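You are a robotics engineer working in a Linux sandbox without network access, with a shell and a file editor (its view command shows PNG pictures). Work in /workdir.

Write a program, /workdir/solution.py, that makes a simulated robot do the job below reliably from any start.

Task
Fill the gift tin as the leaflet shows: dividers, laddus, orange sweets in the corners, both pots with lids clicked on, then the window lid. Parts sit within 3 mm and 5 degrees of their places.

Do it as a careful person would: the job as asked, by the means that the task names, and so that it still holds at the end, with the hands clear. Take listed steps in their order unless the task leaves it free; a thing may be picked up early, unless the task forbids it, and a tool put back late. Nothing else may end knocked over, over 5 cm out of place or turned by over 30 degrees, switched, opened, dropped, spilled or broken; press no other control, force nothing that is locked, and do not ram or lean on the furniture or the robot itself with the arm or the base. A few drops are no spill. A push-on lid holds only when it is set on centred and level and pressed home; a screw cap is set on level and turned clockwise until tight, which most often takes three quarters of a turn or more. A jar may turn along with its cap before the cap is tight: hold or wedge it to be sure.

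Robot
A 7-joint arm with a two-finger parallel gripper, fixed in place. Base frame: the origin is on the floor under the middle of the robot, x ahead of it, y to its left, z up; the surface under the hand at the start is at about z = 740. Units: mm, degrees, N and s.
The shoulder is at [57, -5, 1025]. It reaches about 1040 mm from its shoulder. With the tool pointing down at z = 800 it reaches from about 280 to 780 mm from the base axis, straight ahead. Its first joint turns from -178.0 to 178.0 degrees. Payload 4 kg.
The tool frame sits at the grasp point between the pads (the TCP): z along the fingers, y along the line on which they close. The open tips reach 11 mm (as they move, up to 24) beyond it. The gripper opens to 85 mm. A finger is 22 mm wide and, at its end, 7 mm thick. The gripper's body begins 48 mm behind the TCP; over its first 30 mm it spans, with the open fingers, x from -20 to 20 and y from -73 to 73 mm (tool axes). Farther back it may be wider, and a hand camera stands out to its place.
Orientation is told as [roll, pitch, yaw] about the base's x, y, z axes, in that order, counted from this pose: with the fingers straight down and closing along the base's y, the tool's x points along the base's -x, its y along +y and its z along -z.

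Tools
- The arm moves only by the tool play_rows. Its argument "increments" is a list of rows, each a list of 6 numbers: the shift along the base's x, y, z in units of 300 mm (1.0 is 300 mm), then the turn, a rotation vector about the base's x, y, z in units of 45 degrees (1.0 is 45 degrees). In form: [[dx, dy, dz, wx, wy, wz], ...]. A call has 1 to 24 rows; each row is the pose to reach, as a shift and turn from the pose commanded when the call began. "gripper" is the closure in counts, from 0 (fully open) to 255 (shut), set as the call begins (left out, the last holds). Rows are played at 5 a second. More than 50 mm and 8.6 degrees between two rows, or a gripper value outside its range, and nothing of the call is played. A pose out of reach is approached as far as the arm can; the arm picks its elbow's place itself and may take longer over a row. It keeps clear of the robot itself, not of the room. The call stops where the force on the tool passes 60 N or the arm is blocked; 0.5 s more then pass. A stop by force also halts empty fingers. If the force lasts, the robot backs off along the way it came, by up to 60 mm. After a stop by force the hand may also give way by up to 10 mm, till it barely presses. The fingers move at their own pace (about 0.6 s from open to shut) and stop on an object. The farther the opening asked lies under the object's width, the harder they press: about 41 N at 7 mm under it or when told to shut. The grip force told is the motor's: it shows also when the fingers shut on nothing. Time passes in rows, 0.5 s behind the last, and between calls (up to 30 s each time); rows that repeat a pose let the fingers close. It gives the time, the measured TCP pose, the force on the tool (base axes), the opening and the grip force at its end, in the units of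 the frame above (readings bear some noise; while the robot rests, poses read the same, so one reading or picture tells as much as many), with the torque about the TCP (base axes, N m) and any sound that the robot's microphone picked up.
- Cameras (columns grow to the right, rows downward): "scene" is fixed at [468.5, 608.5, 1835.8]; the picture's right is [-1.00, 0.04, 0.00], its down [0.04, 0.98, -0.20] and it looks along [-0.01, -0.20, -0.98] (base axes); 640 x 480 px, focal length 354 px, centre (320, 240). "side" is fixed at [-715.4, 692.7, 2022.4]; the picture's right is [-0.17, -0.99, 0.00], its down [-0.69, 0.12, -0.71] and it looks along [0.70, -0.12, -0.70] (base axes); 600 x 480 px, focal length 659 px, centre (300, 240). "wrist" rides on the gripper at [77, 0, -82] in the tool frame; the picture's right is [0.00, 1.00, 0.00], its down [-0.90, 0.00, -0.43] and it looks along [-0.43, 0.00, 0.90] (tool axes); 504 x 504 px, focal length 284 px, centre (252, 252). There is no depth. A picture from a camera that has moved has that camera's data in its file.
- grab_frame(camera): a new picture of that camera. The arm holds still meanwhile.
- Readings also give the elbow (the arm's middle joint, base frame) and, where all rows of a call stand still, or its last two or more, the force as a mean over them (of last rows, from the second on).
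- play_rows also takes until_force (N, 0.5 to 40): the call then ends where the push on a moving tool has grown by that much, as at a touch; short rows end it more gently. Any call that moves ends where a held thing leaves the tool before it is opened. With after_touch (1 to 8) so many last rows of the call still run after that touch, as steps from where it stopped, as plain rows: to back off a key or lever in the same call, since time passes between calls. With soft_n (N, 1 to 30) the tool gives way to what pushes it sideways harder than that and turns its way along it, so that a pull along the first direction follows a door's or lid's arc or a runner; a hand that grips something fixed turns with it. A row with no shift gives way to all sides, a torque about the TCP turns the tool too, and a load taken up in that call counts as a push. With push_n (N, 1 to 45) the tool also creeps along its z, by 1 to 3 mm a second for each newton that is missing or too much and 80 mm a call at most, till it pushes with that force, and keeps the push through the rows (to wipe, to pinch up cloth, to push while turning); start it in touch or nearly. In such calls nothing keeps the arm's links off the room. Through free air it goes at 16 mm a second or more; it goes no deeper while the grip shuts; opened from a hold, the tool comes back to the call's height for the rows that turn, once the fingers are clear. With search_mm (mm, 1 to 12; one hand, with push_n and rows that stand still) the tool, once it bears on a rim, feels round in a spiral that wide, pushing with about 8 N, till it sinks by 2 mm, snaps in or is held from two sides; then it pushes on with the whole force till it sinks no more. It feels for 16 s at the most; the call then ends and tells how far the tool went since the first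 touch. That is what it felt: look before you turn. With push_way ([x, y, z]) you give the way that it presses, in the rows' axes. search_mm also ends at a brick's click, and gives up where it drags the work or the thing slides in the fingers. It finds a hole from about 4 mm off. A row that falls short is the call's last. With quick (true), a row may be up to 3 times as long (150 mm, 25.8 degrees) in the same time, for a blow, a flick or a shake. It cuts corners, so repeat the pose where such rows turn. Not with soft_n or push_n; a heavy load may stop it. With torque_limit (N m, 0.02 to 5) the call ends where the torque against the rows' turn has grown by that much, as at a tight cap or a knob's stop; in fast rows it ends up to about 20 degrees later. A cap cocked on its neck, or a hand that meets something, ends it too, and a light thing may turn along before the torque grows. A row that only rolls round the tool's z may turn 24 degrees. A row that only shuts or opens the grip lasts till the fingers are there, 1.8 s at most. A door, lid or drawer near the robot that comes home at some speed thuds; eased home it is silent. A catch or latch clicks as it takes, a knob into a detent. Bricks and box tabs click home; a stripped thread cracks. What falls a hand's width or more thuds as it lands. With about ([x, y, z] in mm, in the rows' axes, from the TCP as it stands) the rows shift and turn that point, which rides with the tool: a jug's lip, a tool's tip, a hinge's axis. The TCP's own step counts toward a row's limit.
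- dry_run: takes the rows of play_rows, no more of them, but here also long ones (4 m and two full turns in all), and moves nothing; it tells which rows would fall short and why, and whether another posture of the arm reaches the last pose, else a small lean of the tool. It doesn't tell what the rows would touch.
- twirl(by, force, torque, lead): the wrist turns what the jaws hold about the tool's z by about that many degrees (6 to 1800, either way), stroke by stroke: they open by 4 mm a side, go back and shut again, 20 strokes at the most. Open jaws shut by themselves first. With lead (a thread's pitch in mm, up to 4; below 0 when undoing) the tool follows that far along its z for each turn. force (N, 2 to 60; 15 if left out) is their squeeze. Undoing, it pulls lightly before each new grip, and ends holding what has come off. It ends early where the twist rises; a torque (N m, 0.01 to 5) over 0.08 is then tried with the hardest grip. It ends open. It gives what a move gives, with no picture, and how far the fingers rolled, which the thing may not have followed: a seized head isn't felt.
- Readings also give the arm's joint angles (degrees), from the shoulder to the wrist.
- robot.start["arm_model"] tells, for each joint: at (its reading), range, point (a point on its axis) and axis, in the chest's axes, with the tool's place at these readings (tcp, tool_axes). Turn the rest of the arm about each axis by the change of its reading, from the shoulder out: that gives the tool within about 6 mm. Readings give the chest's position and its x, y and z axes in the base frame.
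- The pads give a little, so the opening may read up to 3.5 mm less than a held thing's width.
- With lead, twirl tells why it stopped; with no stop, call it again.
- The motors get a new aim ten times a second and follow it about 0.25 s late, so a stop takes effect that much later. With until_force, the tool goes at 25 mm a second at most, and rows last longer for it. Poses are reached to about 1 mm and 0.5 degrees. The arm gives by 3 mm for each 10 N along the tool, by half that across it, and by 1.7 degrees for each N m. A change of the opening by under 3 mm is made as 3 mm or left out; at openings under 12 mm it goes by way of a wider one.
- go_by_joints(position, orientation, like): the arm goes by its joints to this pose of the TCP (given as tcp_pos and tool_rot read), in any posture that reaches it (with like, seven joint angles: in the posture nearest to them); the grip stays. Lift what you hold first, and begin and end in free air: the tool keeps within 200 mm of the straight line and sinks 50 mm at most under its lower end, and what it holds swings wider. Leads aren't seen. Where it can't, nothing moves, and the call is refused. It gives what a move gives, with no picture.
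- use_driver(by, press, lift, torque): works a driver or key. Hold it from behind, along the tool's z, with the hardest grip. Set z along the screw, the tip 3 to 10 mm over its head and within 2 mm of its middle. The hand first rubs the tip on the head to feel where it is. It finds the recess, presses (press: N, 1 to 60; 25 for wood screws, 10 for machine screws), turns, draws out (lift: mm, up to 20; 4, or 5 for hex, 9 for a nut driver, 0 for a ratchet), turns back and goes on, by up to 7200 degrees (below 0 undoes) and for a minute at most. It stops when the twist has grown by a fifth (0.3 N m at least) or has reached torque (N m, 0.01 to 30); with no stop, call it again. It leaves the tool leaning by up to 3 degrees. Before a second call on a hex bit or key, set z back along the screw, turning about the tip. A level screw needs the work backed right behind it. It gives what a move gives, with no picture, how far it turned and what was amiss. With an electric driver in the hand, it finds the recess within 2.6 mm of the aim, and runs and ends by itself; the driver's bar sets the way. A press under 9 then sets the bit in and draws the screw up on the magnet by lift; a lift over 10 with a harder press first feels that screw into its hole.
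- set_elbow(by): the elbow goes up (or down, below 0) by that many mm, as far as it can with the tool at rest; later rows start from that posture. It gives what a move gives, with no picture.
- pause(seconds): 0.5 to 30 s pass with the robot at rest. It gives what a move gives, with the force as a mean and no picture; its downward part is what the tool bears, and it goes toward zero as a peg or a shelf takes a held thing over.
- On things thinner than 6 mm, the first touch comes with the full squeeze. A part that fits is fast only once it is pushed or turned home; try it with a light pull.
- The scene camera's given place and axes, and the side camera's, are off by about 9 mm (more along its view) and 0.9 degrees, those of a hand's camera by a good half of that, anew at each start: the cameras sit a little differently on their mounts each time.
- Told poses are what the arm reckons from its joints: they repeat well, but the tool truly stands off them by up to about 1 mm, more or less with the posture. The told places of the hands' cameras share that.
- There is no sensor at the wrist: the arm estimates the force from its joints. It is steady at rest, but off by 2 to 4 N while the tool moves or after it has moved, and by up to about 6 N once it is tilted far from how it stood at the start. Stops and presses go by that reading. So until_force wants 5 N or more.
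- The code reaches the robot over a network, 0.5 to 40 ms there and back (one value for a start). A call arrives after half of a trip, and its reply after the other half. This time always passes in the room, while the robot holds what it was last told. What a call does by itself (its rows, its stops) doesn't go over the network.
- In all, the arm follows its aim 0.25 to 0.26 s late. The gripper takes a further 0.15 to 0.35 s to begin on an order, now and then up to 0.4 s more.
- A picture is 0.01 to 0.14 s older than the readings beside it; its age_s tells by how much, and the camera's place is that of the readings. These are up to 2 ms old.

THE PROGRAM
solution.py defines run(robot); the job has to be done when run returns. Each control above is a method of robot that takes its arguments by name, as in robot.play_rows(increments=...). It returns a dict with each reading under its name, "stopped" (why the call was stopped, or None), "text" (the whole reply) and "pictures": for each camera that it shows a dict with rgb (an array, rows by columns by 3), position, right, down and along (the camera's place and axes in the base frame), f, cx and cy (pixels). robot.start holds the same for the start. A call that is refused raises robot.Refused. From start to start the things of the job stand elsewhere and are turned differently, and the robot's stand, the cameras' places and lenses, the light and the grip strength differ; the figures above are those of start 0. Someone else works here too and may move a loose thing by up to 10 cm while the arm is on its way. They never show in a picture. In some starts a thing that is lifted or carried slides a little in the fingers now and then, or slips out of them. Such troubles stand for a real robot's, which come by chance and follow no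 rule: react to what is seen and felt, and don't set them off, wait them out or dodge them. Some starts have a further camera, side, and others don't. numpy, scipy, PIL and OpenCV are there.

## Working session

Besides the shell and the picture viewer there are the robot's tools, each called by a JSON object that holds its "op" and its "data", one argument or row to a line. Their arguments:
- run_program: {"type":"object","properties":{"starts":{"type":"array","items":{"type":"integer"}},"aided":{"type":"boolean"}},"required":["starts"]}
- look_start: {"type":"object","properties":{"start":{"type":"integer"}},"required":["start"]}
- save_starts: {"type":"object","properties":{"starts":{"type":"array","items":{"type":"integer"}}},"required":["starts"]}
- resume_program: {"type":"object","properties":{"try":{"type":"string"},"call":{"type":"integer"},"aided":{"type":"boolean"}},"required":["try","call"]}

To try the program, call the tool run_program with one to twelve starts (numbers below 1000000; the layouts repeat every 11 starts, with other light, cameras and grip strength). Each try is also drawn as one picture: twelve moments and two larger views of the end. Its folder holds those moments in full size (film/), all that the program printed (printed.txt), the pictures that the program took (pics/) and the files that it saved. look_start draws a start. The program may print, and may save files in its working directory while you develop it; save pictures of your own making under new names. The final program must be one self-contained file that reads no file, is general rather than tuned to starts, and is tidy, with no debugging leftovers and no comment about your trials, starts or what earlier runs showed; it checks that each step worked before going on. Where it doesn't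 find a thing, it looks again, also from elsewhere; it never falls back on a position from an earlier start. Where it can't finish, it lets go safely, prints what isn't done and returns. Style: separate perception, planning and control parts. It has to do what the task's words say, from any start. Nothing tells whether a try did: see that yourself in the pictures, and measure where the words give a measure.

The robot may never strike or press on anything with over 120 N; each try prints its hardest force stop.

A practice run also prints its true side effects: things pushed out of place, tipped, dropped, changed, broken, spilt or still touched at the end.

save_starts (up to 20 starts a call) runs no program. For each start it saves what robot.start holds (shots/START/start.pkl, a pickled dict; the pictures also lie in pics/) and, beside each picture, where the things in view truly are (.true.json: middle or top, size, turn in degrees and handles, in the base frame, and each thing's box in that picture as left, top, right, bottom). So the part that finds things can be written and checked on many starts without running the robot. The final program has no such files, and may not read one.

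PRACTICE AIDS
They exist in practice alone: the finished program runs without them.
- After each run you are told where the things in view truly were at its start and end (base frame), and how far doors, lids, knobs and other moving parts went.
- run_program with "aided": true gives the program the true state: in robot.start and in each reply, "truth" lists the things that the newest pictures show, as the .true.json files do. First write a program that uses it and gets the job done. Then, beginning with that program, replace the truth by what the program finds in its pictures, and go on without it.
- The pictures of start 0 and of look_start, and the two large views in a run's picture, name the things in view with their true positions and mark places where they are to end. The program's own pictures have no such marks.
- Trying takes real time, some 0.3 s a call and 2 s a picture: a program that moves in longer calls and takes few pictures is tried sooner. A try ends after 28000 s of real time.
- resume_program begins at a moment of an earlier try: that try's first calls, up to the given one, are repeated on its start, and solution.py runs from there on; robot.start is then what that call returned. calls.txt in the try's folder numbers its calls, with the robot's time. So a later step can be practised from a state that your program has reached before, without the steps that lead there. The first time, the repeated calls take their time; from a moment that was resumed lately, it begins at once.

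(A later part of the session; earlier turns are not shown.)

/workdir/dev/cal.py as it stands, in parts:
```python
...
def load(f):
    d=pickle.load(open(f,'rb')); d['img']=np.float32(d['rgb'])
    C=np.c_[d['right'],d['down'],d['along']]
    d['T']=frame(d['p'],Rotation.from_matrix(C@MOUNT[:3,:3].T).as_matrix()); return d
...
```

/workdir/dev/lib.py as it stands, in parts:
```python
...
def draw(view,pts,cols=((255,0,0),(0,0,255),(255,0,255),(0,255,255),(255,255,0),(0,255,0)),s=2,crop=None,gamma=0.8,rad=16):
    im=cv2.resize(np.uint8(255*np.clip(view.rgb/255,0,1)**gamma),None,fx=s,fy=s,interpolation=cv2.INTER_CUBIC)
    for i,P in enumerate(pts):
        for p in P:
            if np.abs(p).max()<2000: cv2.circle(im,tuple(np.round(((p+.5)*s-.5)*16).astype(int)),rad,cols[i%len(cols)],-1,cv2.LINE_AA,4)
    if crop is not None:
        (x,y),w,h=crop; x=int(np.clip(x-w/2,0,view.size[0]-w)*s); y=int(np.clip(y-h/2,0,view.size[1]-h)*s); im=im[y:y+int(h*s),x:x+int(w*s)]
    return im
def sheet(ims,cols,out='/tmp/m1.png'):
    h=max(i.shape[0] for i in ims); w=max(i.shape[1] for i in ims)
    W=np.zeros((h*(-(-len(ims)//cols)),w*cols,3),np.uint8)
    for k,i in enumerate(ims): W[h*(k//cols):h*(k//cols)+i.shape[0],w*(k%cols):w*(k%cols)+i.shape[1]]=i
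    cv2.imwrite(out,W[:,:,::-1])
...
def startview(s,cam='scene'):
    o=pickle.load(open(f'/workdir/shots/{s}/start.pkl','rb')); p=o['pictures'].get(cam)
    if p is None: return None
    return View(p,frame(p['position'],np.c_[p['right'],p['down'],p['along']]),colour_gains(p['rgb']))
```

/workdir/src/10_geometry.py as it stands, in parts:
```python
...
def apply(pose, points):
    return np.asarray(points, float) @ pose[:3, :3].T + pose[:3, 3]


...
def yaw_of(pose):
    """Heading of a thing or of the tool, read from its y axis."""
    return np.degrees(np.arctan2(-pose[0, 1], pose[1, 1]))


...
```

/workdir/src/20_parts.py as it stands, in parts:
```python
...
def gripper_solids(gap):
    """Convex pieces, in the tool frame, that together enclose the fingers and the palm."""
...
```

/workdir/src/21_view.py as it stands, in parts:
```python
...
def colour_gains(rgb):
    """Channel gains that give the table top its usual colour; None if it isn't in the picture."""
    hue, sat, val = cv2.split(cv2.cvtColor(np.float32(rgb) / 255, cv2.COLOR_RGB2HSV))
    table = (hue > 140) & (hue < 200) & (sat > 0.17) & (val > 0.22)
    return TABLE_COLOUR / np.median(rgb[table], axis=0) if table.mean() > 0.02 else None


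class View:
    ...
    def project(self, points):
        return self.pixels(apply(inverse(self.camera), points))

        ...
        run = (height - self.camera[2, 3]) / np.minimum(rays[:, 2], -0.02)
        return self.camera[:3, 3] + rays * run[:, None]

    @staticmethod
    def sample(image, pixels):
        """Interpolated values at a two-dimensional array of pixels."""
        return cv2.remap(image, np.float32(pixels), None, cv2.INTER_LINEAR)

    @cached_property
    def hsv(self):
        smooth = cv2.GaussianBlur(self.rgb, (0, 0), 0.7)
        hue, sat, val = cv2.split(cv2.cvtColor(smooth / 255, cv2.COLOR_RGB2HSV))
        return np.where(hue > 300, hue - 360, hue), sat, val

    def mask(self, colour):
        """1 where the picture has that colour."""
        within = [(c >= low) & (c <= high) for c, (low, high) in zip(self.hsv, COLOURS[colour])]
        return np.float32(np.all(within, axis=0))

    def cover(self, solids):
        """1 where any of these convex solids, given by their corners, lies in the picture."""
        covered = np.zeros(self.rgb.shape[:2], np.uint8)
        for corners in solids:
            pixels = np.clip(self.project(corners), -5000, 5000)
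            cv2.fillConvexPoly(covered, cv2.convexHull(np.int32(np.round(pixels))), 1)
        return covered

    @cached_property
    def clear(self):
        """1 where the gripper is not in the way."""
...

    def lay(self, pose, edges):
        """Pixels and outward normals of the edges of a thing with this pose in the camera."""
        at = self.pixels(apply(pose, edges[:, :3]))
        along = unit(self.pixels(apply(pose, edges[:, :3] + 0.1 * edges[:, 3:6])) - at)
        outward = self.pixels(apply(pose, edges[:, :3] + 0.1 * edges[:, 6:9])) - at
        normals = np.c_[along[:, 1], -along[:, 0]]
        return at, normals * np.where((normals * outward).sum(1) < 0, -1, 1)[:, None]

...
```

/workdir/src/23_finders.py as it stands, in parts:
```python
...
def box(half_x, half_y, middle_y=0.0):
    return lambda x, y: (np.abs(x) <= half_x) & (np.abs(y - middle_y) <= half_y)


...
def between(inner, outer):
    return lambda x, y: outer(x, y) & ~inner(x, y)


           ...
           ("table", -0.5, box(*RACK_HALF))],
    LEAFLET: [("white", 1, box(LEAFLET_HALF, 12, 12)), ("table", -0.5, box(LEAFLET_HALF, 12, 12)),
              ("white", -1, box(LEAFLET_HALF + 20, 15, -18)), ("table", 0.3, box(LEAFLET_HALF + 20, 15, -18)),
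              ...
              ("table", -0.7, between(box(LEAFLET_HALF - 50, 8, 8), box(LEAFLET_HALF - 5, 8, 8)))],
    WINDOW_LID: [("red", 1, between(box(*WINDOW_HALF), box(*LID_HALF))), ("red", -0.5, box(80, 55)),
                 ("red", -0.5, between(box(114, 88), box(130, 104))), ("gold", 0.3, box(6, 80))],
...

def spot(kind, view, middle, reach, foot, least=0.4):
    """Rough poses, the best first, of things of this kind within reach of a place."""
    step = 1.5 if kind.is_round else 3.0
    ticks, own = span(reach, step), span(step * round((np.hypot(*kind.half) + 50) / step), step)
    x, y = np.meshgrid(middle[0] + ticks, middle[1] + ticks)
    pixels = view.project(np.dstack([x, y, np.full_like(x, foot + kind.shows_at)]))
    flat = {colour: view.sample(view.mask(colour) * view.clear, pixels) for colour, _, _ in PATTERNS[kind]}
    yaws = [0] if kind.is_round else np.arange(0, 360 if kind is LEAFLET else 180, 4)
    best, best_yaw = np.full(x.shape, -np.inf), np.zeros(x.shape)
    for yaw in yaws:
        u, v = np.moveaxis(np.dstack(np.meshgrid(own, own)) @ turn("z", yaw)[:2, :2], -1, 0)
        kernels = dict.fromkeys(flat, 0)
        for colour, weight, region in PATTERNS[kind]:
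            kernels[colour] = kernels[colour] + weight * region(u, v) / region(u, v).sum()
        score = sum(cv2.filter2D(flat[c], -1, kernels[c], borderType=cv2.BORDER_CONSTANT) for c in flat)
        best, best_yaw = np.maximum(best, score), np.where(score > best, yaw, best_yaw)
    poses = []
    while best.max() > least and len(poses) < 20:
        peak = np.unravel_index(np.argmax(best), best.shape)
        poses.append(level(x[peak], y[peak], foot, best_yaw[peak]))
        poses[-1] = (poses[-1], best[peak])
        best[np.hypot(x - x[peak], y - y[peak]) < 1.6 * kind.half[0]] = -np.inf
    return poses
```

View /tmp/m1.png

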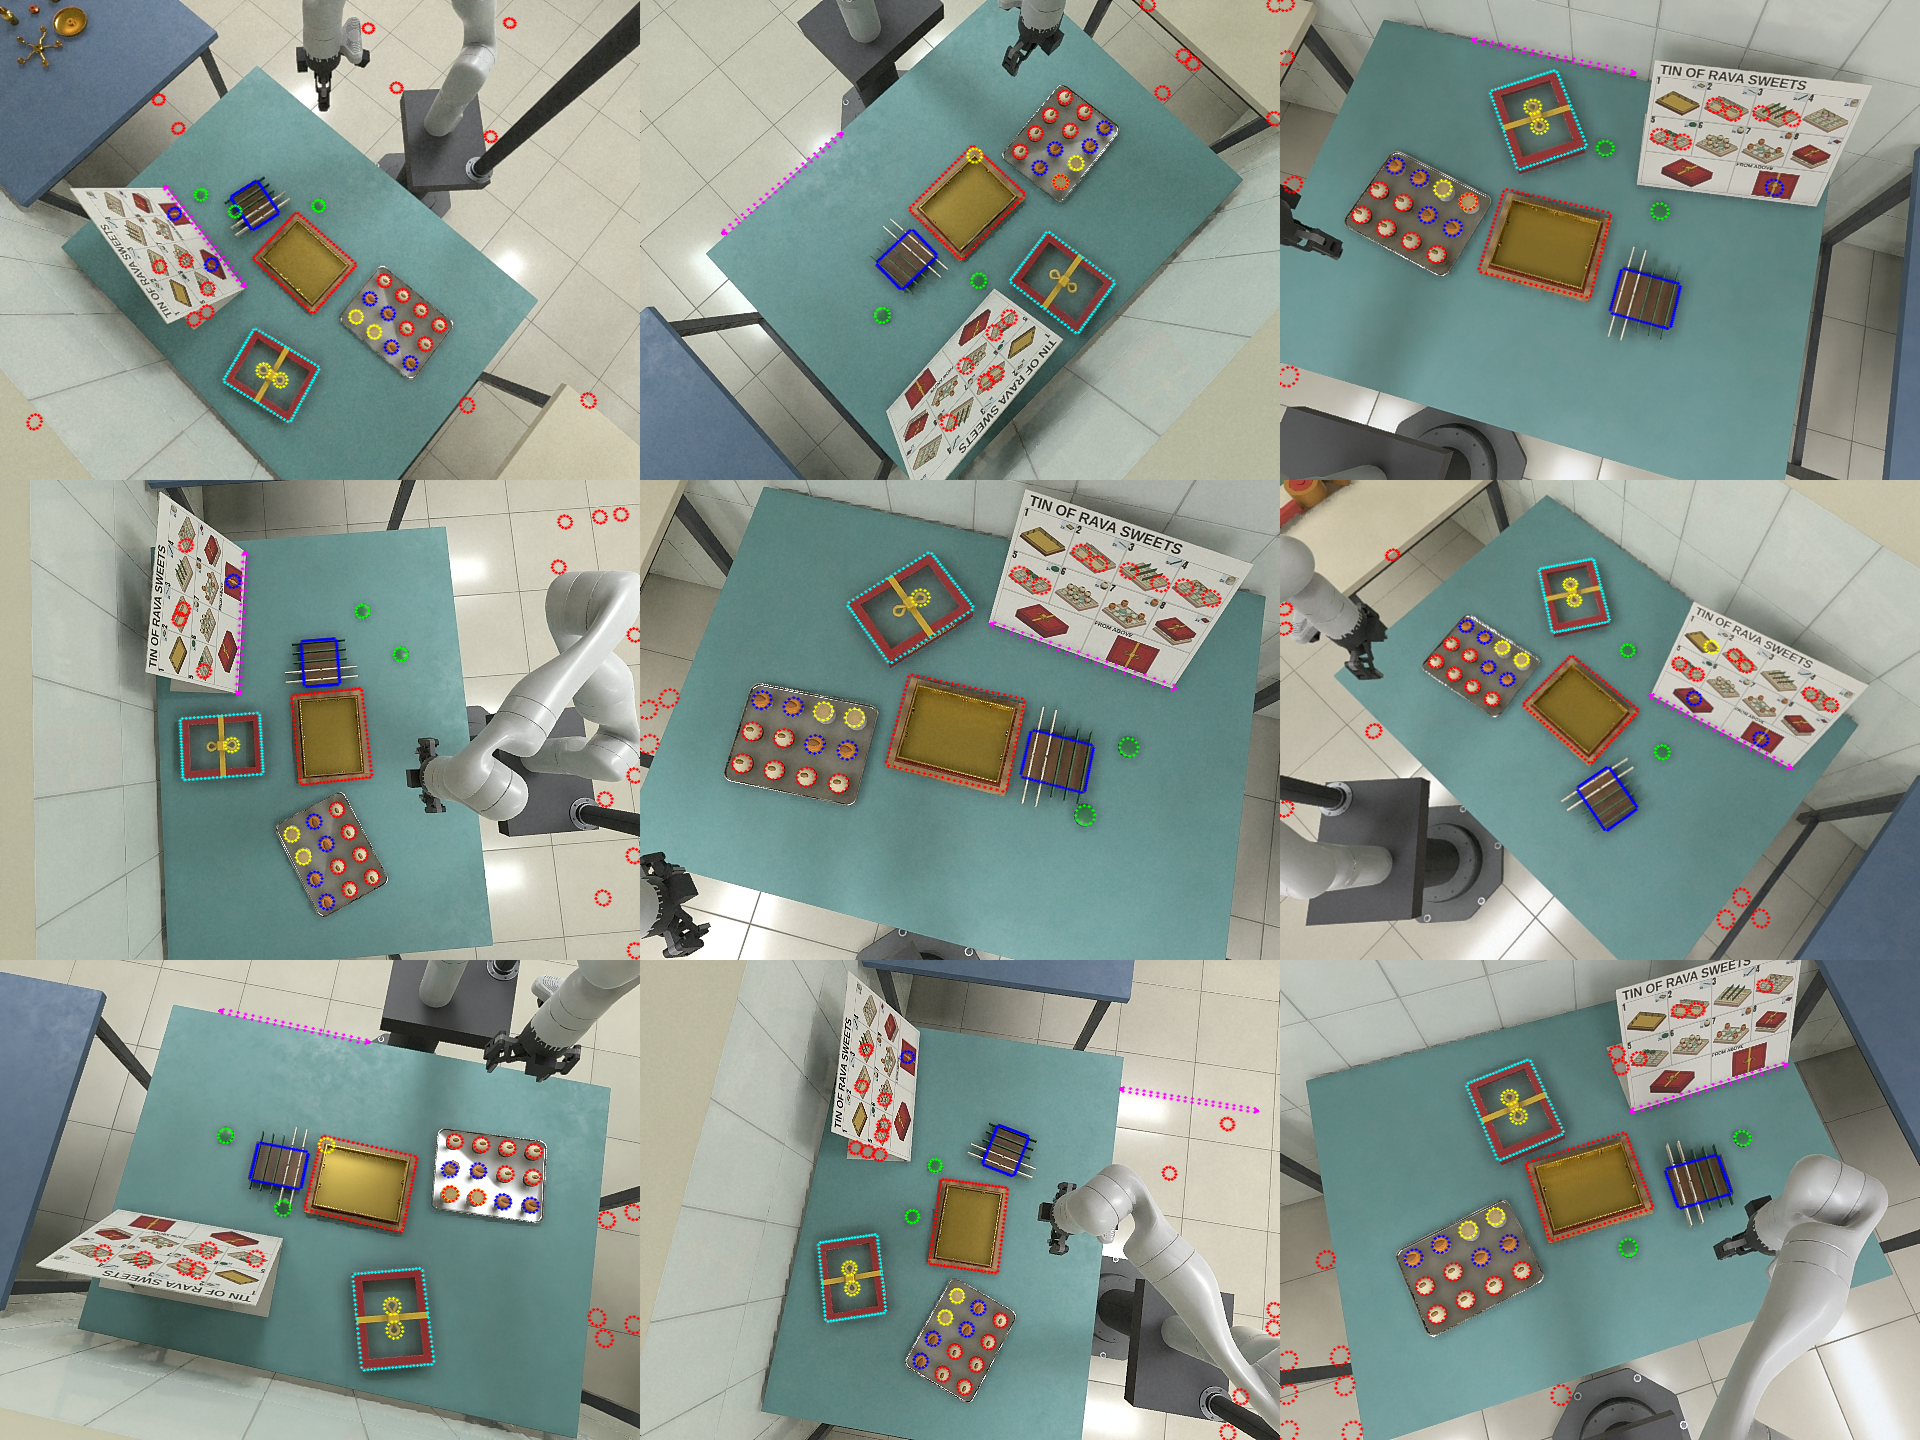

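```bash
cd /workdir; python - <<'E'
s=open('src/23_finders.py').read()
a=s.index('    LEAFLET: ['); b=s.index('    WINDOW_LID: [')
s=s[:a]+'''    LEAFLET: [("white", 0.7, box(LEAFLET_HALF, 10, 10)), ("table", 0.3, box(LEAFLET_HALF, 12, -15)),
              ("white", -0.7, box(LEAFLET_HALF, 12, -15)), ("red", 0.8, box(160, 20, 45)),
              ("white", -0.3, between(box(LEAFLET_HALF + 5, 10, 10), box(LEAFLET_HALF + 45, 10, 10)))],
'''+s[b:]
s=s.replace("def spot(kind, view, middle, reach, foot, least=0.4):","def spot(kind, view, middle, reach, foot, least=0.4):")
open('src/23_finders.py','w').write(s)
s=open('src/21_view.py').read()
a=s.index('    @cached_property\n    def clear'); b=s.index('    def lay(')
s=s[:a]+'''    @cached_property
    def clear(self):
        """1 where things may show: past the gripper, or for a fixed camera on the table top."""
        if self.tool is not None:
            covered = self.cover([apply(self.tool, corners) for corners in gripper_solids(self.gap)])
            return np.float32(1 - cv2.dilate(covered, np.ones((5, 5), np.uint8)))
        table = cv2.morphologyEx(np.uint8(self.mask("table")), cv2.MORPH_OPEN, np.ones((5, 5), np.uint8))
        patches = cv2.findContours(table, cv2.RETR_EXTERNAL, cv2.CHAIN_APPROX_SIMPLE)[0]
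        top = np.zeros(table.shape, np.float32)
        if patches:
            cv2.fillConvexPoly(top, cv2.convexHull(max(patches, key=cv2.contourArea)), 1)
        return top

'''+s[b:]
open('src/21_view.py','w').write(s)
E
cat > /tmp/c.py <<'E'
exec(open('/workdir/dev/lib.py').read())
ims=[]
for s in range(20):
    v=startview(s); r=spot(LEAFLET,v,(500,100),900,740,.2); print(s,np.round([q[1] for q in r[:3]],2),r[0][0][:2,3],yaw_of(r[0][0]).round())
    L=r[0][0]; pts=[v.project(apply(L,np.linspace((-210,y,z),(210,y,z),30))) for y,z in ((0,0),(150,257))]
    v.rgb=v.rgb*(.5+.5*v.clear[...,None]); ims.append(draw(v,pts,s=.6,rad=20))
sheet(ims,5)
for s in (0,6,8):
    print([np.round(colour_gains(pickle.load(open(f,'rb'))['rgb']),2).tolist() for f in sorted(glob.glob(f'runs/005_start{s}/[rt]*.pkl'))][::2])
for s in range(0,20,3):
    o=pickle.load(open(f'shots/{s}/start.pkl','rb')); print(o['tcp_pos'],o['tool_rot'],o['joint angles'],o['chest position'],o['arm_model']['joints'][1] if s==0 else '',list(o['pictures']))
print(o.keys()); print(o['arm_model'])
E
python /tmp/c.py
```

```text
0 [1.01 0.64 0.47] [827. 358.] -52.0
1 [0.96 0.64 0.46] [ 854. -476.] -88.0
2 [1.18 0.63 0.39] [ 848. -557.] -84.0
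3 [1.09 0.6  0.39] [ 872. -461.] -96.0
4 [1.25 0.68 0.61] [761. 523.] -52.0
5 [1.22 0.67 0.59] [959. 286.] -32.0
6 [0.82 0.66 0.61] [ 794. -482.] -88.0
7 [1.06 0.65 0.42] [ 905. -578.] -84.0
8 [1.24 0.64 0.48] [ 857. -458.] -88.0
9 [1.2  0.73 0.61] [926. 358.] -44.0
10 [0.94 0.66 0.63] [ 866. -590.] -84.0
11 [1.21 0.71 0.59] [830. 343.] -52.0
12 [1.06 0.65 0.42] [ 857. -452.] -88.0
13 [0.99 0.61 0.47] [ 842. -572.] -84.0
14 [1.01 0.59 0.39] [ 851. -449.] -96.0
15 [1.21 0.72 0.61] [782. 526.] -52.0
16 [1.25 0.69 0.55] [977. 304.] -32.0
17 [1.01 0.63 0.62] [ 815. -500.] -88.0
18 [1.21 0.72 0.44] [ 914. -584.] -84.0
19 [0.95 0.71 0.62] [ 857. -485.] -88.0
[[0.98, 1.05, 1.09], [0.91, 1.0, 1.03], [0.95, 1.04, 1.08], [1.04, 1.15, 1.18], [0.86, 0.97, 0.99], [0.96, 1.07, 1.11], [1.07, 1.15, 1.19], [1.19, 1.26, 1.33], [1.05, 1.18, 1.21]]
[[0.87, 0.92, 0.91], [0.9, 0.94, 0.93], [0.87, 0.92, 0.91], [0.89, 0.96, 0.95], [0.79, 0.87, 0.85], [0.83, 0.9, 0.9], [0.92, 0.96, 0.96], [1.1, 1.1, 1.12], [0.89, 0.96, 0.95]]
[[0.82, 0.95, 1.05], [0.94, 1.08, 1.19], [0.84, 0.96, 1.06], [0.94, 1.06, 1.16], [0.78, 0.91, 0.99], [0.75, 0.88, 0.97], [0.9, 1.01, 1.12], [0.95, 1.07, 1.19], [0.87, 1.01, 1.12]]Traceback (most recent call last):
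  File "/tmp/c.py", line 11, in <module>
    o=pickle.load(open(f'shots/{s}/start.pkl','rb')); print(o['tcp_pos'],o['tool_rot'],o['joint angles'],o['chest position'],o['arm_model']['joints'][1] if s==0 else '',list(o['pictures']))
                                                                                                                             ~~~~~~~~~~~~~~^^^^^^^^^^
KeyError: 'joints'
```

View /tmp/m1.png

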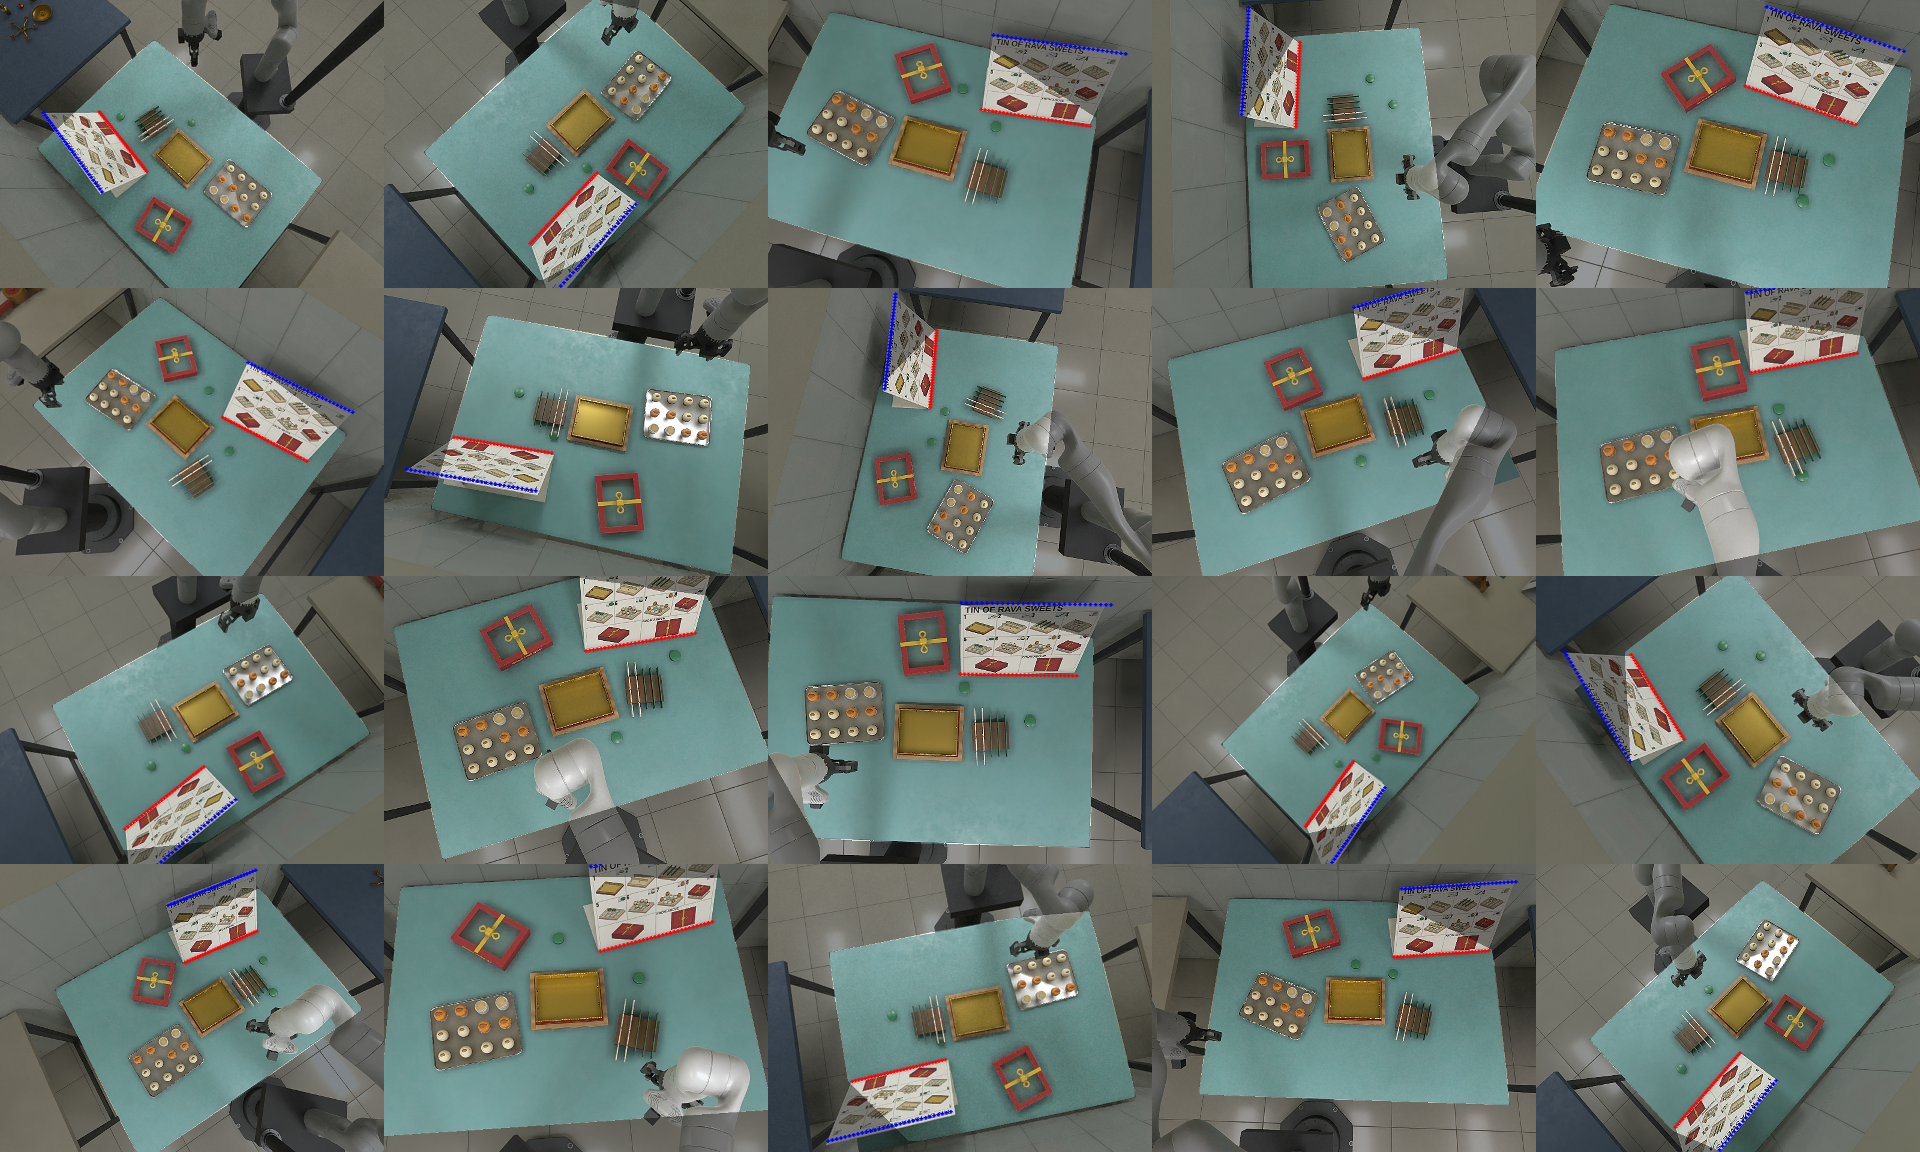

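```bash
cd /workdir; cat > /tmp/c.py <<'E'
exec(open('/workdir/dev/lib.py').read())
for s in range(0,20,2):
    o=pickle.load(open(f'shots/{s}/start.pkl','rb')); print(o['tcp_pos'],o['tool_rot'],o['joint angles'],o['chest position'],list(o['pictures']))
print(o.keys()); print(o['arm_model']); print(o['text'][:600])
E
python /tmp/c.py; cat dev/joint.py | head -50; tail -5 runs/004_start4/calls.txt
```

```text
[450.0, 94.9, 1091.9] [0.0, 0.0, 0.0] [-31.8, 25.4, -70.3, 82.7, 23.8, 88.4, 142.8] [0.1, -0.0, 1024.6] ['scene', 'wrist', 'side']
[450.0, 94.6, 1091.7] [0.0, 0.0, 0.0] [-31.8, 25.4, -70.3, 82.7, 23.8, 88.4, 142.7] [-0.0, -0.1, 1024.7] ['scene', 'wrist', 'side']
[-49.8, 457.1, 997.0] [0.0, 0.0, 0.0] [95.1, 25.0, -12.5, 84.3, 5.5, 71.3, 71.8] [-0.1, 0.2, 1024.9] ['scene', 'wrist', 'side']
[442.0, 124.5, 1079.5] [-0.1, 0.1, 0.0] [-25.9, 24.2, -66.1, 84.5, 22.1, 85.6, 140.0] [-0.1, 0.1, 1024.8] ['scene', 'wrist', 'side']
[428.1, -319.4, 1002.6] [0.0, 0.0, 0.0] [-34.8, 26.2, 9.9, 80.6, -4.5, 73.6, -135.0] [-0.1, 0.1, 1024.9] ['scene', 'wrist', 'side']
[487.9, -54.1, 1084.0] [0.0, 0.0, 0.0] [16.6, 17.6, 33.8, 80.9, -9.7, 84.4, -163.1] [0.0, -0.1, 1024.9] ['scene', 'wrist', 'side']
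[537.3, 78.1, 1015.2] [0.0, 0.1, 0.0] [-21.4, 35.3, -54.9, 78.1, 28.5, 81.0, 147.3] [0.0, 0.0, 1024.8] ['scene', 'wrist', 'side']
[497.6, -30.2, 998.1] [0.0, 0.0, 0.1] [43.2, 38.8, 82.1, 92.5, -38.6, 83.1, -137.7] [-0.1, -0.0, 1024.6] ['scene', 'wrist', 'side']
[509.9, -9.3, 1003.5] [0.0, 0.0, -0.1] [-38.2, 33.9, -61.6, 86.6, 30.1, 77.6, 154.1] [0.0, -0.0, 1024.8] ['scene', 'wrist', 'side']
[472.9, 267.2, 1023.2] [0.0, 0.0, 0.0] [22.9, 27.3, -16.1, 76.2, 7.5, 77.5, 141.0] [-0.1, 0.3, 1024.8] ['scene', 'wrist', 'side']
dict_keys(['stopped', 'text', 'time', 'tcp_pos', 'tool_rot', 'contact_force', 'torque', 'finger_gap', 'gripper_force', 'joint angles', 'elbow', 'chest position', 'chest axes', 'pictures', 'arm_model'])
{'at': [22.92, 27.26, -16.11, 76.22, 7.45, 77.53, 141.04], 'range': [[-175.0, 175.0], [-126.0, 126.0], [-175.0, 175.0], [2.0, 145.0], [-175.0, 175.0], [-117.0, 117.0], [-175.0, 175.0]], 'point': [[60.0, 0.0, -128.4], [62.1, -5.0, 0.0], [153.3, 26.7, 187.0], [238.3, 69.3, 374.8], [392.7, 202.2, 330.7], [473.1, 267.4, 307.8], [472.9, 267.6, 140.4]], 'axis': [[0.0, 0.0, 1.0], [-0.3895, 0.921, 0.0], [-0.4219, -0.1784, -0.8889], [-0.6013, 0.7888, 0.1271], [-0.7595, -0.6137, 0.2157], [-0.6284, 0.7779, 0.0005], [0.0001, -0.0005, 1.0]], 'slides': [False, False, False, False, False, False, False], 'tcp': [472.9, 267.7, -1.7], 'tool_axes': [[-1.0, 0.0004, 0.0001], [0.0004, 1.0, 0.0005], [-0.0001, 0.0005, -1.0]]}
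time: 0.0
tcp_pos: [472.9, 267.2, 1023.2]
tool_rot: [0.0, 0.0, 0.0]
contact_force: [0.0, 0.0, 0.0]
torque: [0.0, 0.0, 0.0]
finger_gap: 85.0
gripper_force: 0.1
joint angles: [22.9, 27.3, -16.1, 76.2, 7.5, 77.5, 141.0]
elbow: [238.4, 69.3, 1400.2]
chest position: [-0.1, 0.3, 1024.8]
chest axes: [[1.0, -0.0004, 0.0], [0.0004, 1.0, 0.0], [0.0, 0.0, 1.0]]
import sys; sys.path.insert(0,'dev')
from cal import *
X,G,D,TP=pickle.load(open('/tmp/X2.pk','rb'))
D=np.array([102,76.5,2.5,31,127.5,101.3,8.])
S=[0,1,2,3,6,7,8]; V={s:[load(f'runs/005_start{s}/t{k}.pkl') for k in range(10) if glob.glob(f'runs/005_start{s}/t{k}.pkl')] for s in S}
x=np.r_[G,D,0,0,0,0,np.concatenate([np.r_[X[s],TP[s],0,0,0] for s in S])]
def un(x): return x[:11],x[11:18],x[18:22],x[22:].reshape(-1,13)
def hidden(u,Mi):
    m=np.zeros((504,504),np.uint8)
    for s in (1,-1):
        for P in (box_corners((-12,12),(s*41,s*52),(-27,12)),box_corners((-19,19),(s*36,s*73),(-60,-10))):
            cv2.fillConvexPoly(m,cv2.convexHull(np.int32(proj(Mi,P))),1)
    ui=np.clip(u,0,503).astype(int); return m[ui[:,1],ui[:,0]]>0
for it,reach in enumerate((8,5,3,2,2)):
    G,D,K,Z=un(x); obs=[]
    Eg,gg=grip(G); Et,gt=tin(D)
    for i,s in enumerate(S):
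        Mi=inverse(MOUNT@nudge(Z[i,:6]))
        for k,d in enumerate(V[s]):
            M=Mi@inverse(d['T'])@level(*Z[i,6:10]); eye=inverse(M)[:3,3]
            m,n,ok,b=trace(d['img'],M,Et,reach,K)
            face=((eye-Et[:,:3])*Et[:,6:9]).sum(1)
            ok&=~hidden(m,Mi)&np.where(gt==0,face>15,face<-5)
            if it==0: ok&=gt==2
            a=trace(d['img'],Mi,Eg,min(reach,4),K)
            obs.append((i,inverse(d['T']),m[ok],n[ok],ok,a[0][a[2]],a[1][a[2]],a[2]))
    def res(x,split=False):
        G,D,K,Z=un(x); Eg=grip(G)[0][:,:3]; Et=tin(D)[0][:,:3]; r=[];q=[]
        Mi=[inverse(MOUNT@nudge(z[:6])) for z in Z]
        Tt=[level(*z[6:10]) for z in Z]; Tw=[t@level(z[10],z[11],0,z[12]) for t,z in zip(Tt,Z)]
        W=[np.where((gt==2)[:,None],apply(b,Et),apply(a,Et)) for a,b in zip(Tt,Tw)]; ug=[proj(m,Eg,K) for m in Mi]
        for i,Ti,m,n,ok,m2,n2,ok2 in obs:
            r.append(((proj(Mi[i]@Ti,W[i][ok],K)-m)*n).sum(1)); q.append(((ug[i][ok2]-m2)*n2).sum(1))
        if split: return r,q
        return np.concatenate(r+q+[Z[:,10:].ravel()/1,(D-x0[11:18])/5,(G-x0[:11])/5,K*KW,[(Z[:,8].mean()-740)*30],np.repeat([(D[0]+D[2]/2-103.5)*3,(D[1]+D[2]/2-78)*3],300)])
    x0=x.copy(); KW=np.array([100,100,100,100]) if it<2 or len(sys.argv)>1 else np.ones(4)
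    x=least_squares(res,x,loss='soft_l1',f_scale=.4,max_nfev=12).x
    G,D,K,Z=un(x); r,q=res(x,True); print(reach,G,D,K,np.median(np.abs(np.concatenate(r))),np.median(np.abs(np.concatenate(q))))
print(Z)
rr=np.concatenate(r); g=np.concatenate([gt[o[4]] for o in obs]); print([(np.median(rr[g==k]).round(2),np.median(np.abs(rr[g==k])).round(2),(g==k).sum()) for k in range(3)])
rr=np.concatenate(q); g=np.concatenate([gg[o[7]] for o in obs]); print([(float(np.median(rr[g==k]).round(2)),float(np.median(np.abs(rr[g==k])).round(2))) for k in range(8)])
pickle.dump((S,G,D,K,Z),open('dev/joint.pk','wb'))
119 128.4 s grab_frame
120 129.6 s play_rows
121 131.1 s pause
122 132.1 s pause
123 132.2 s grab_frame
```

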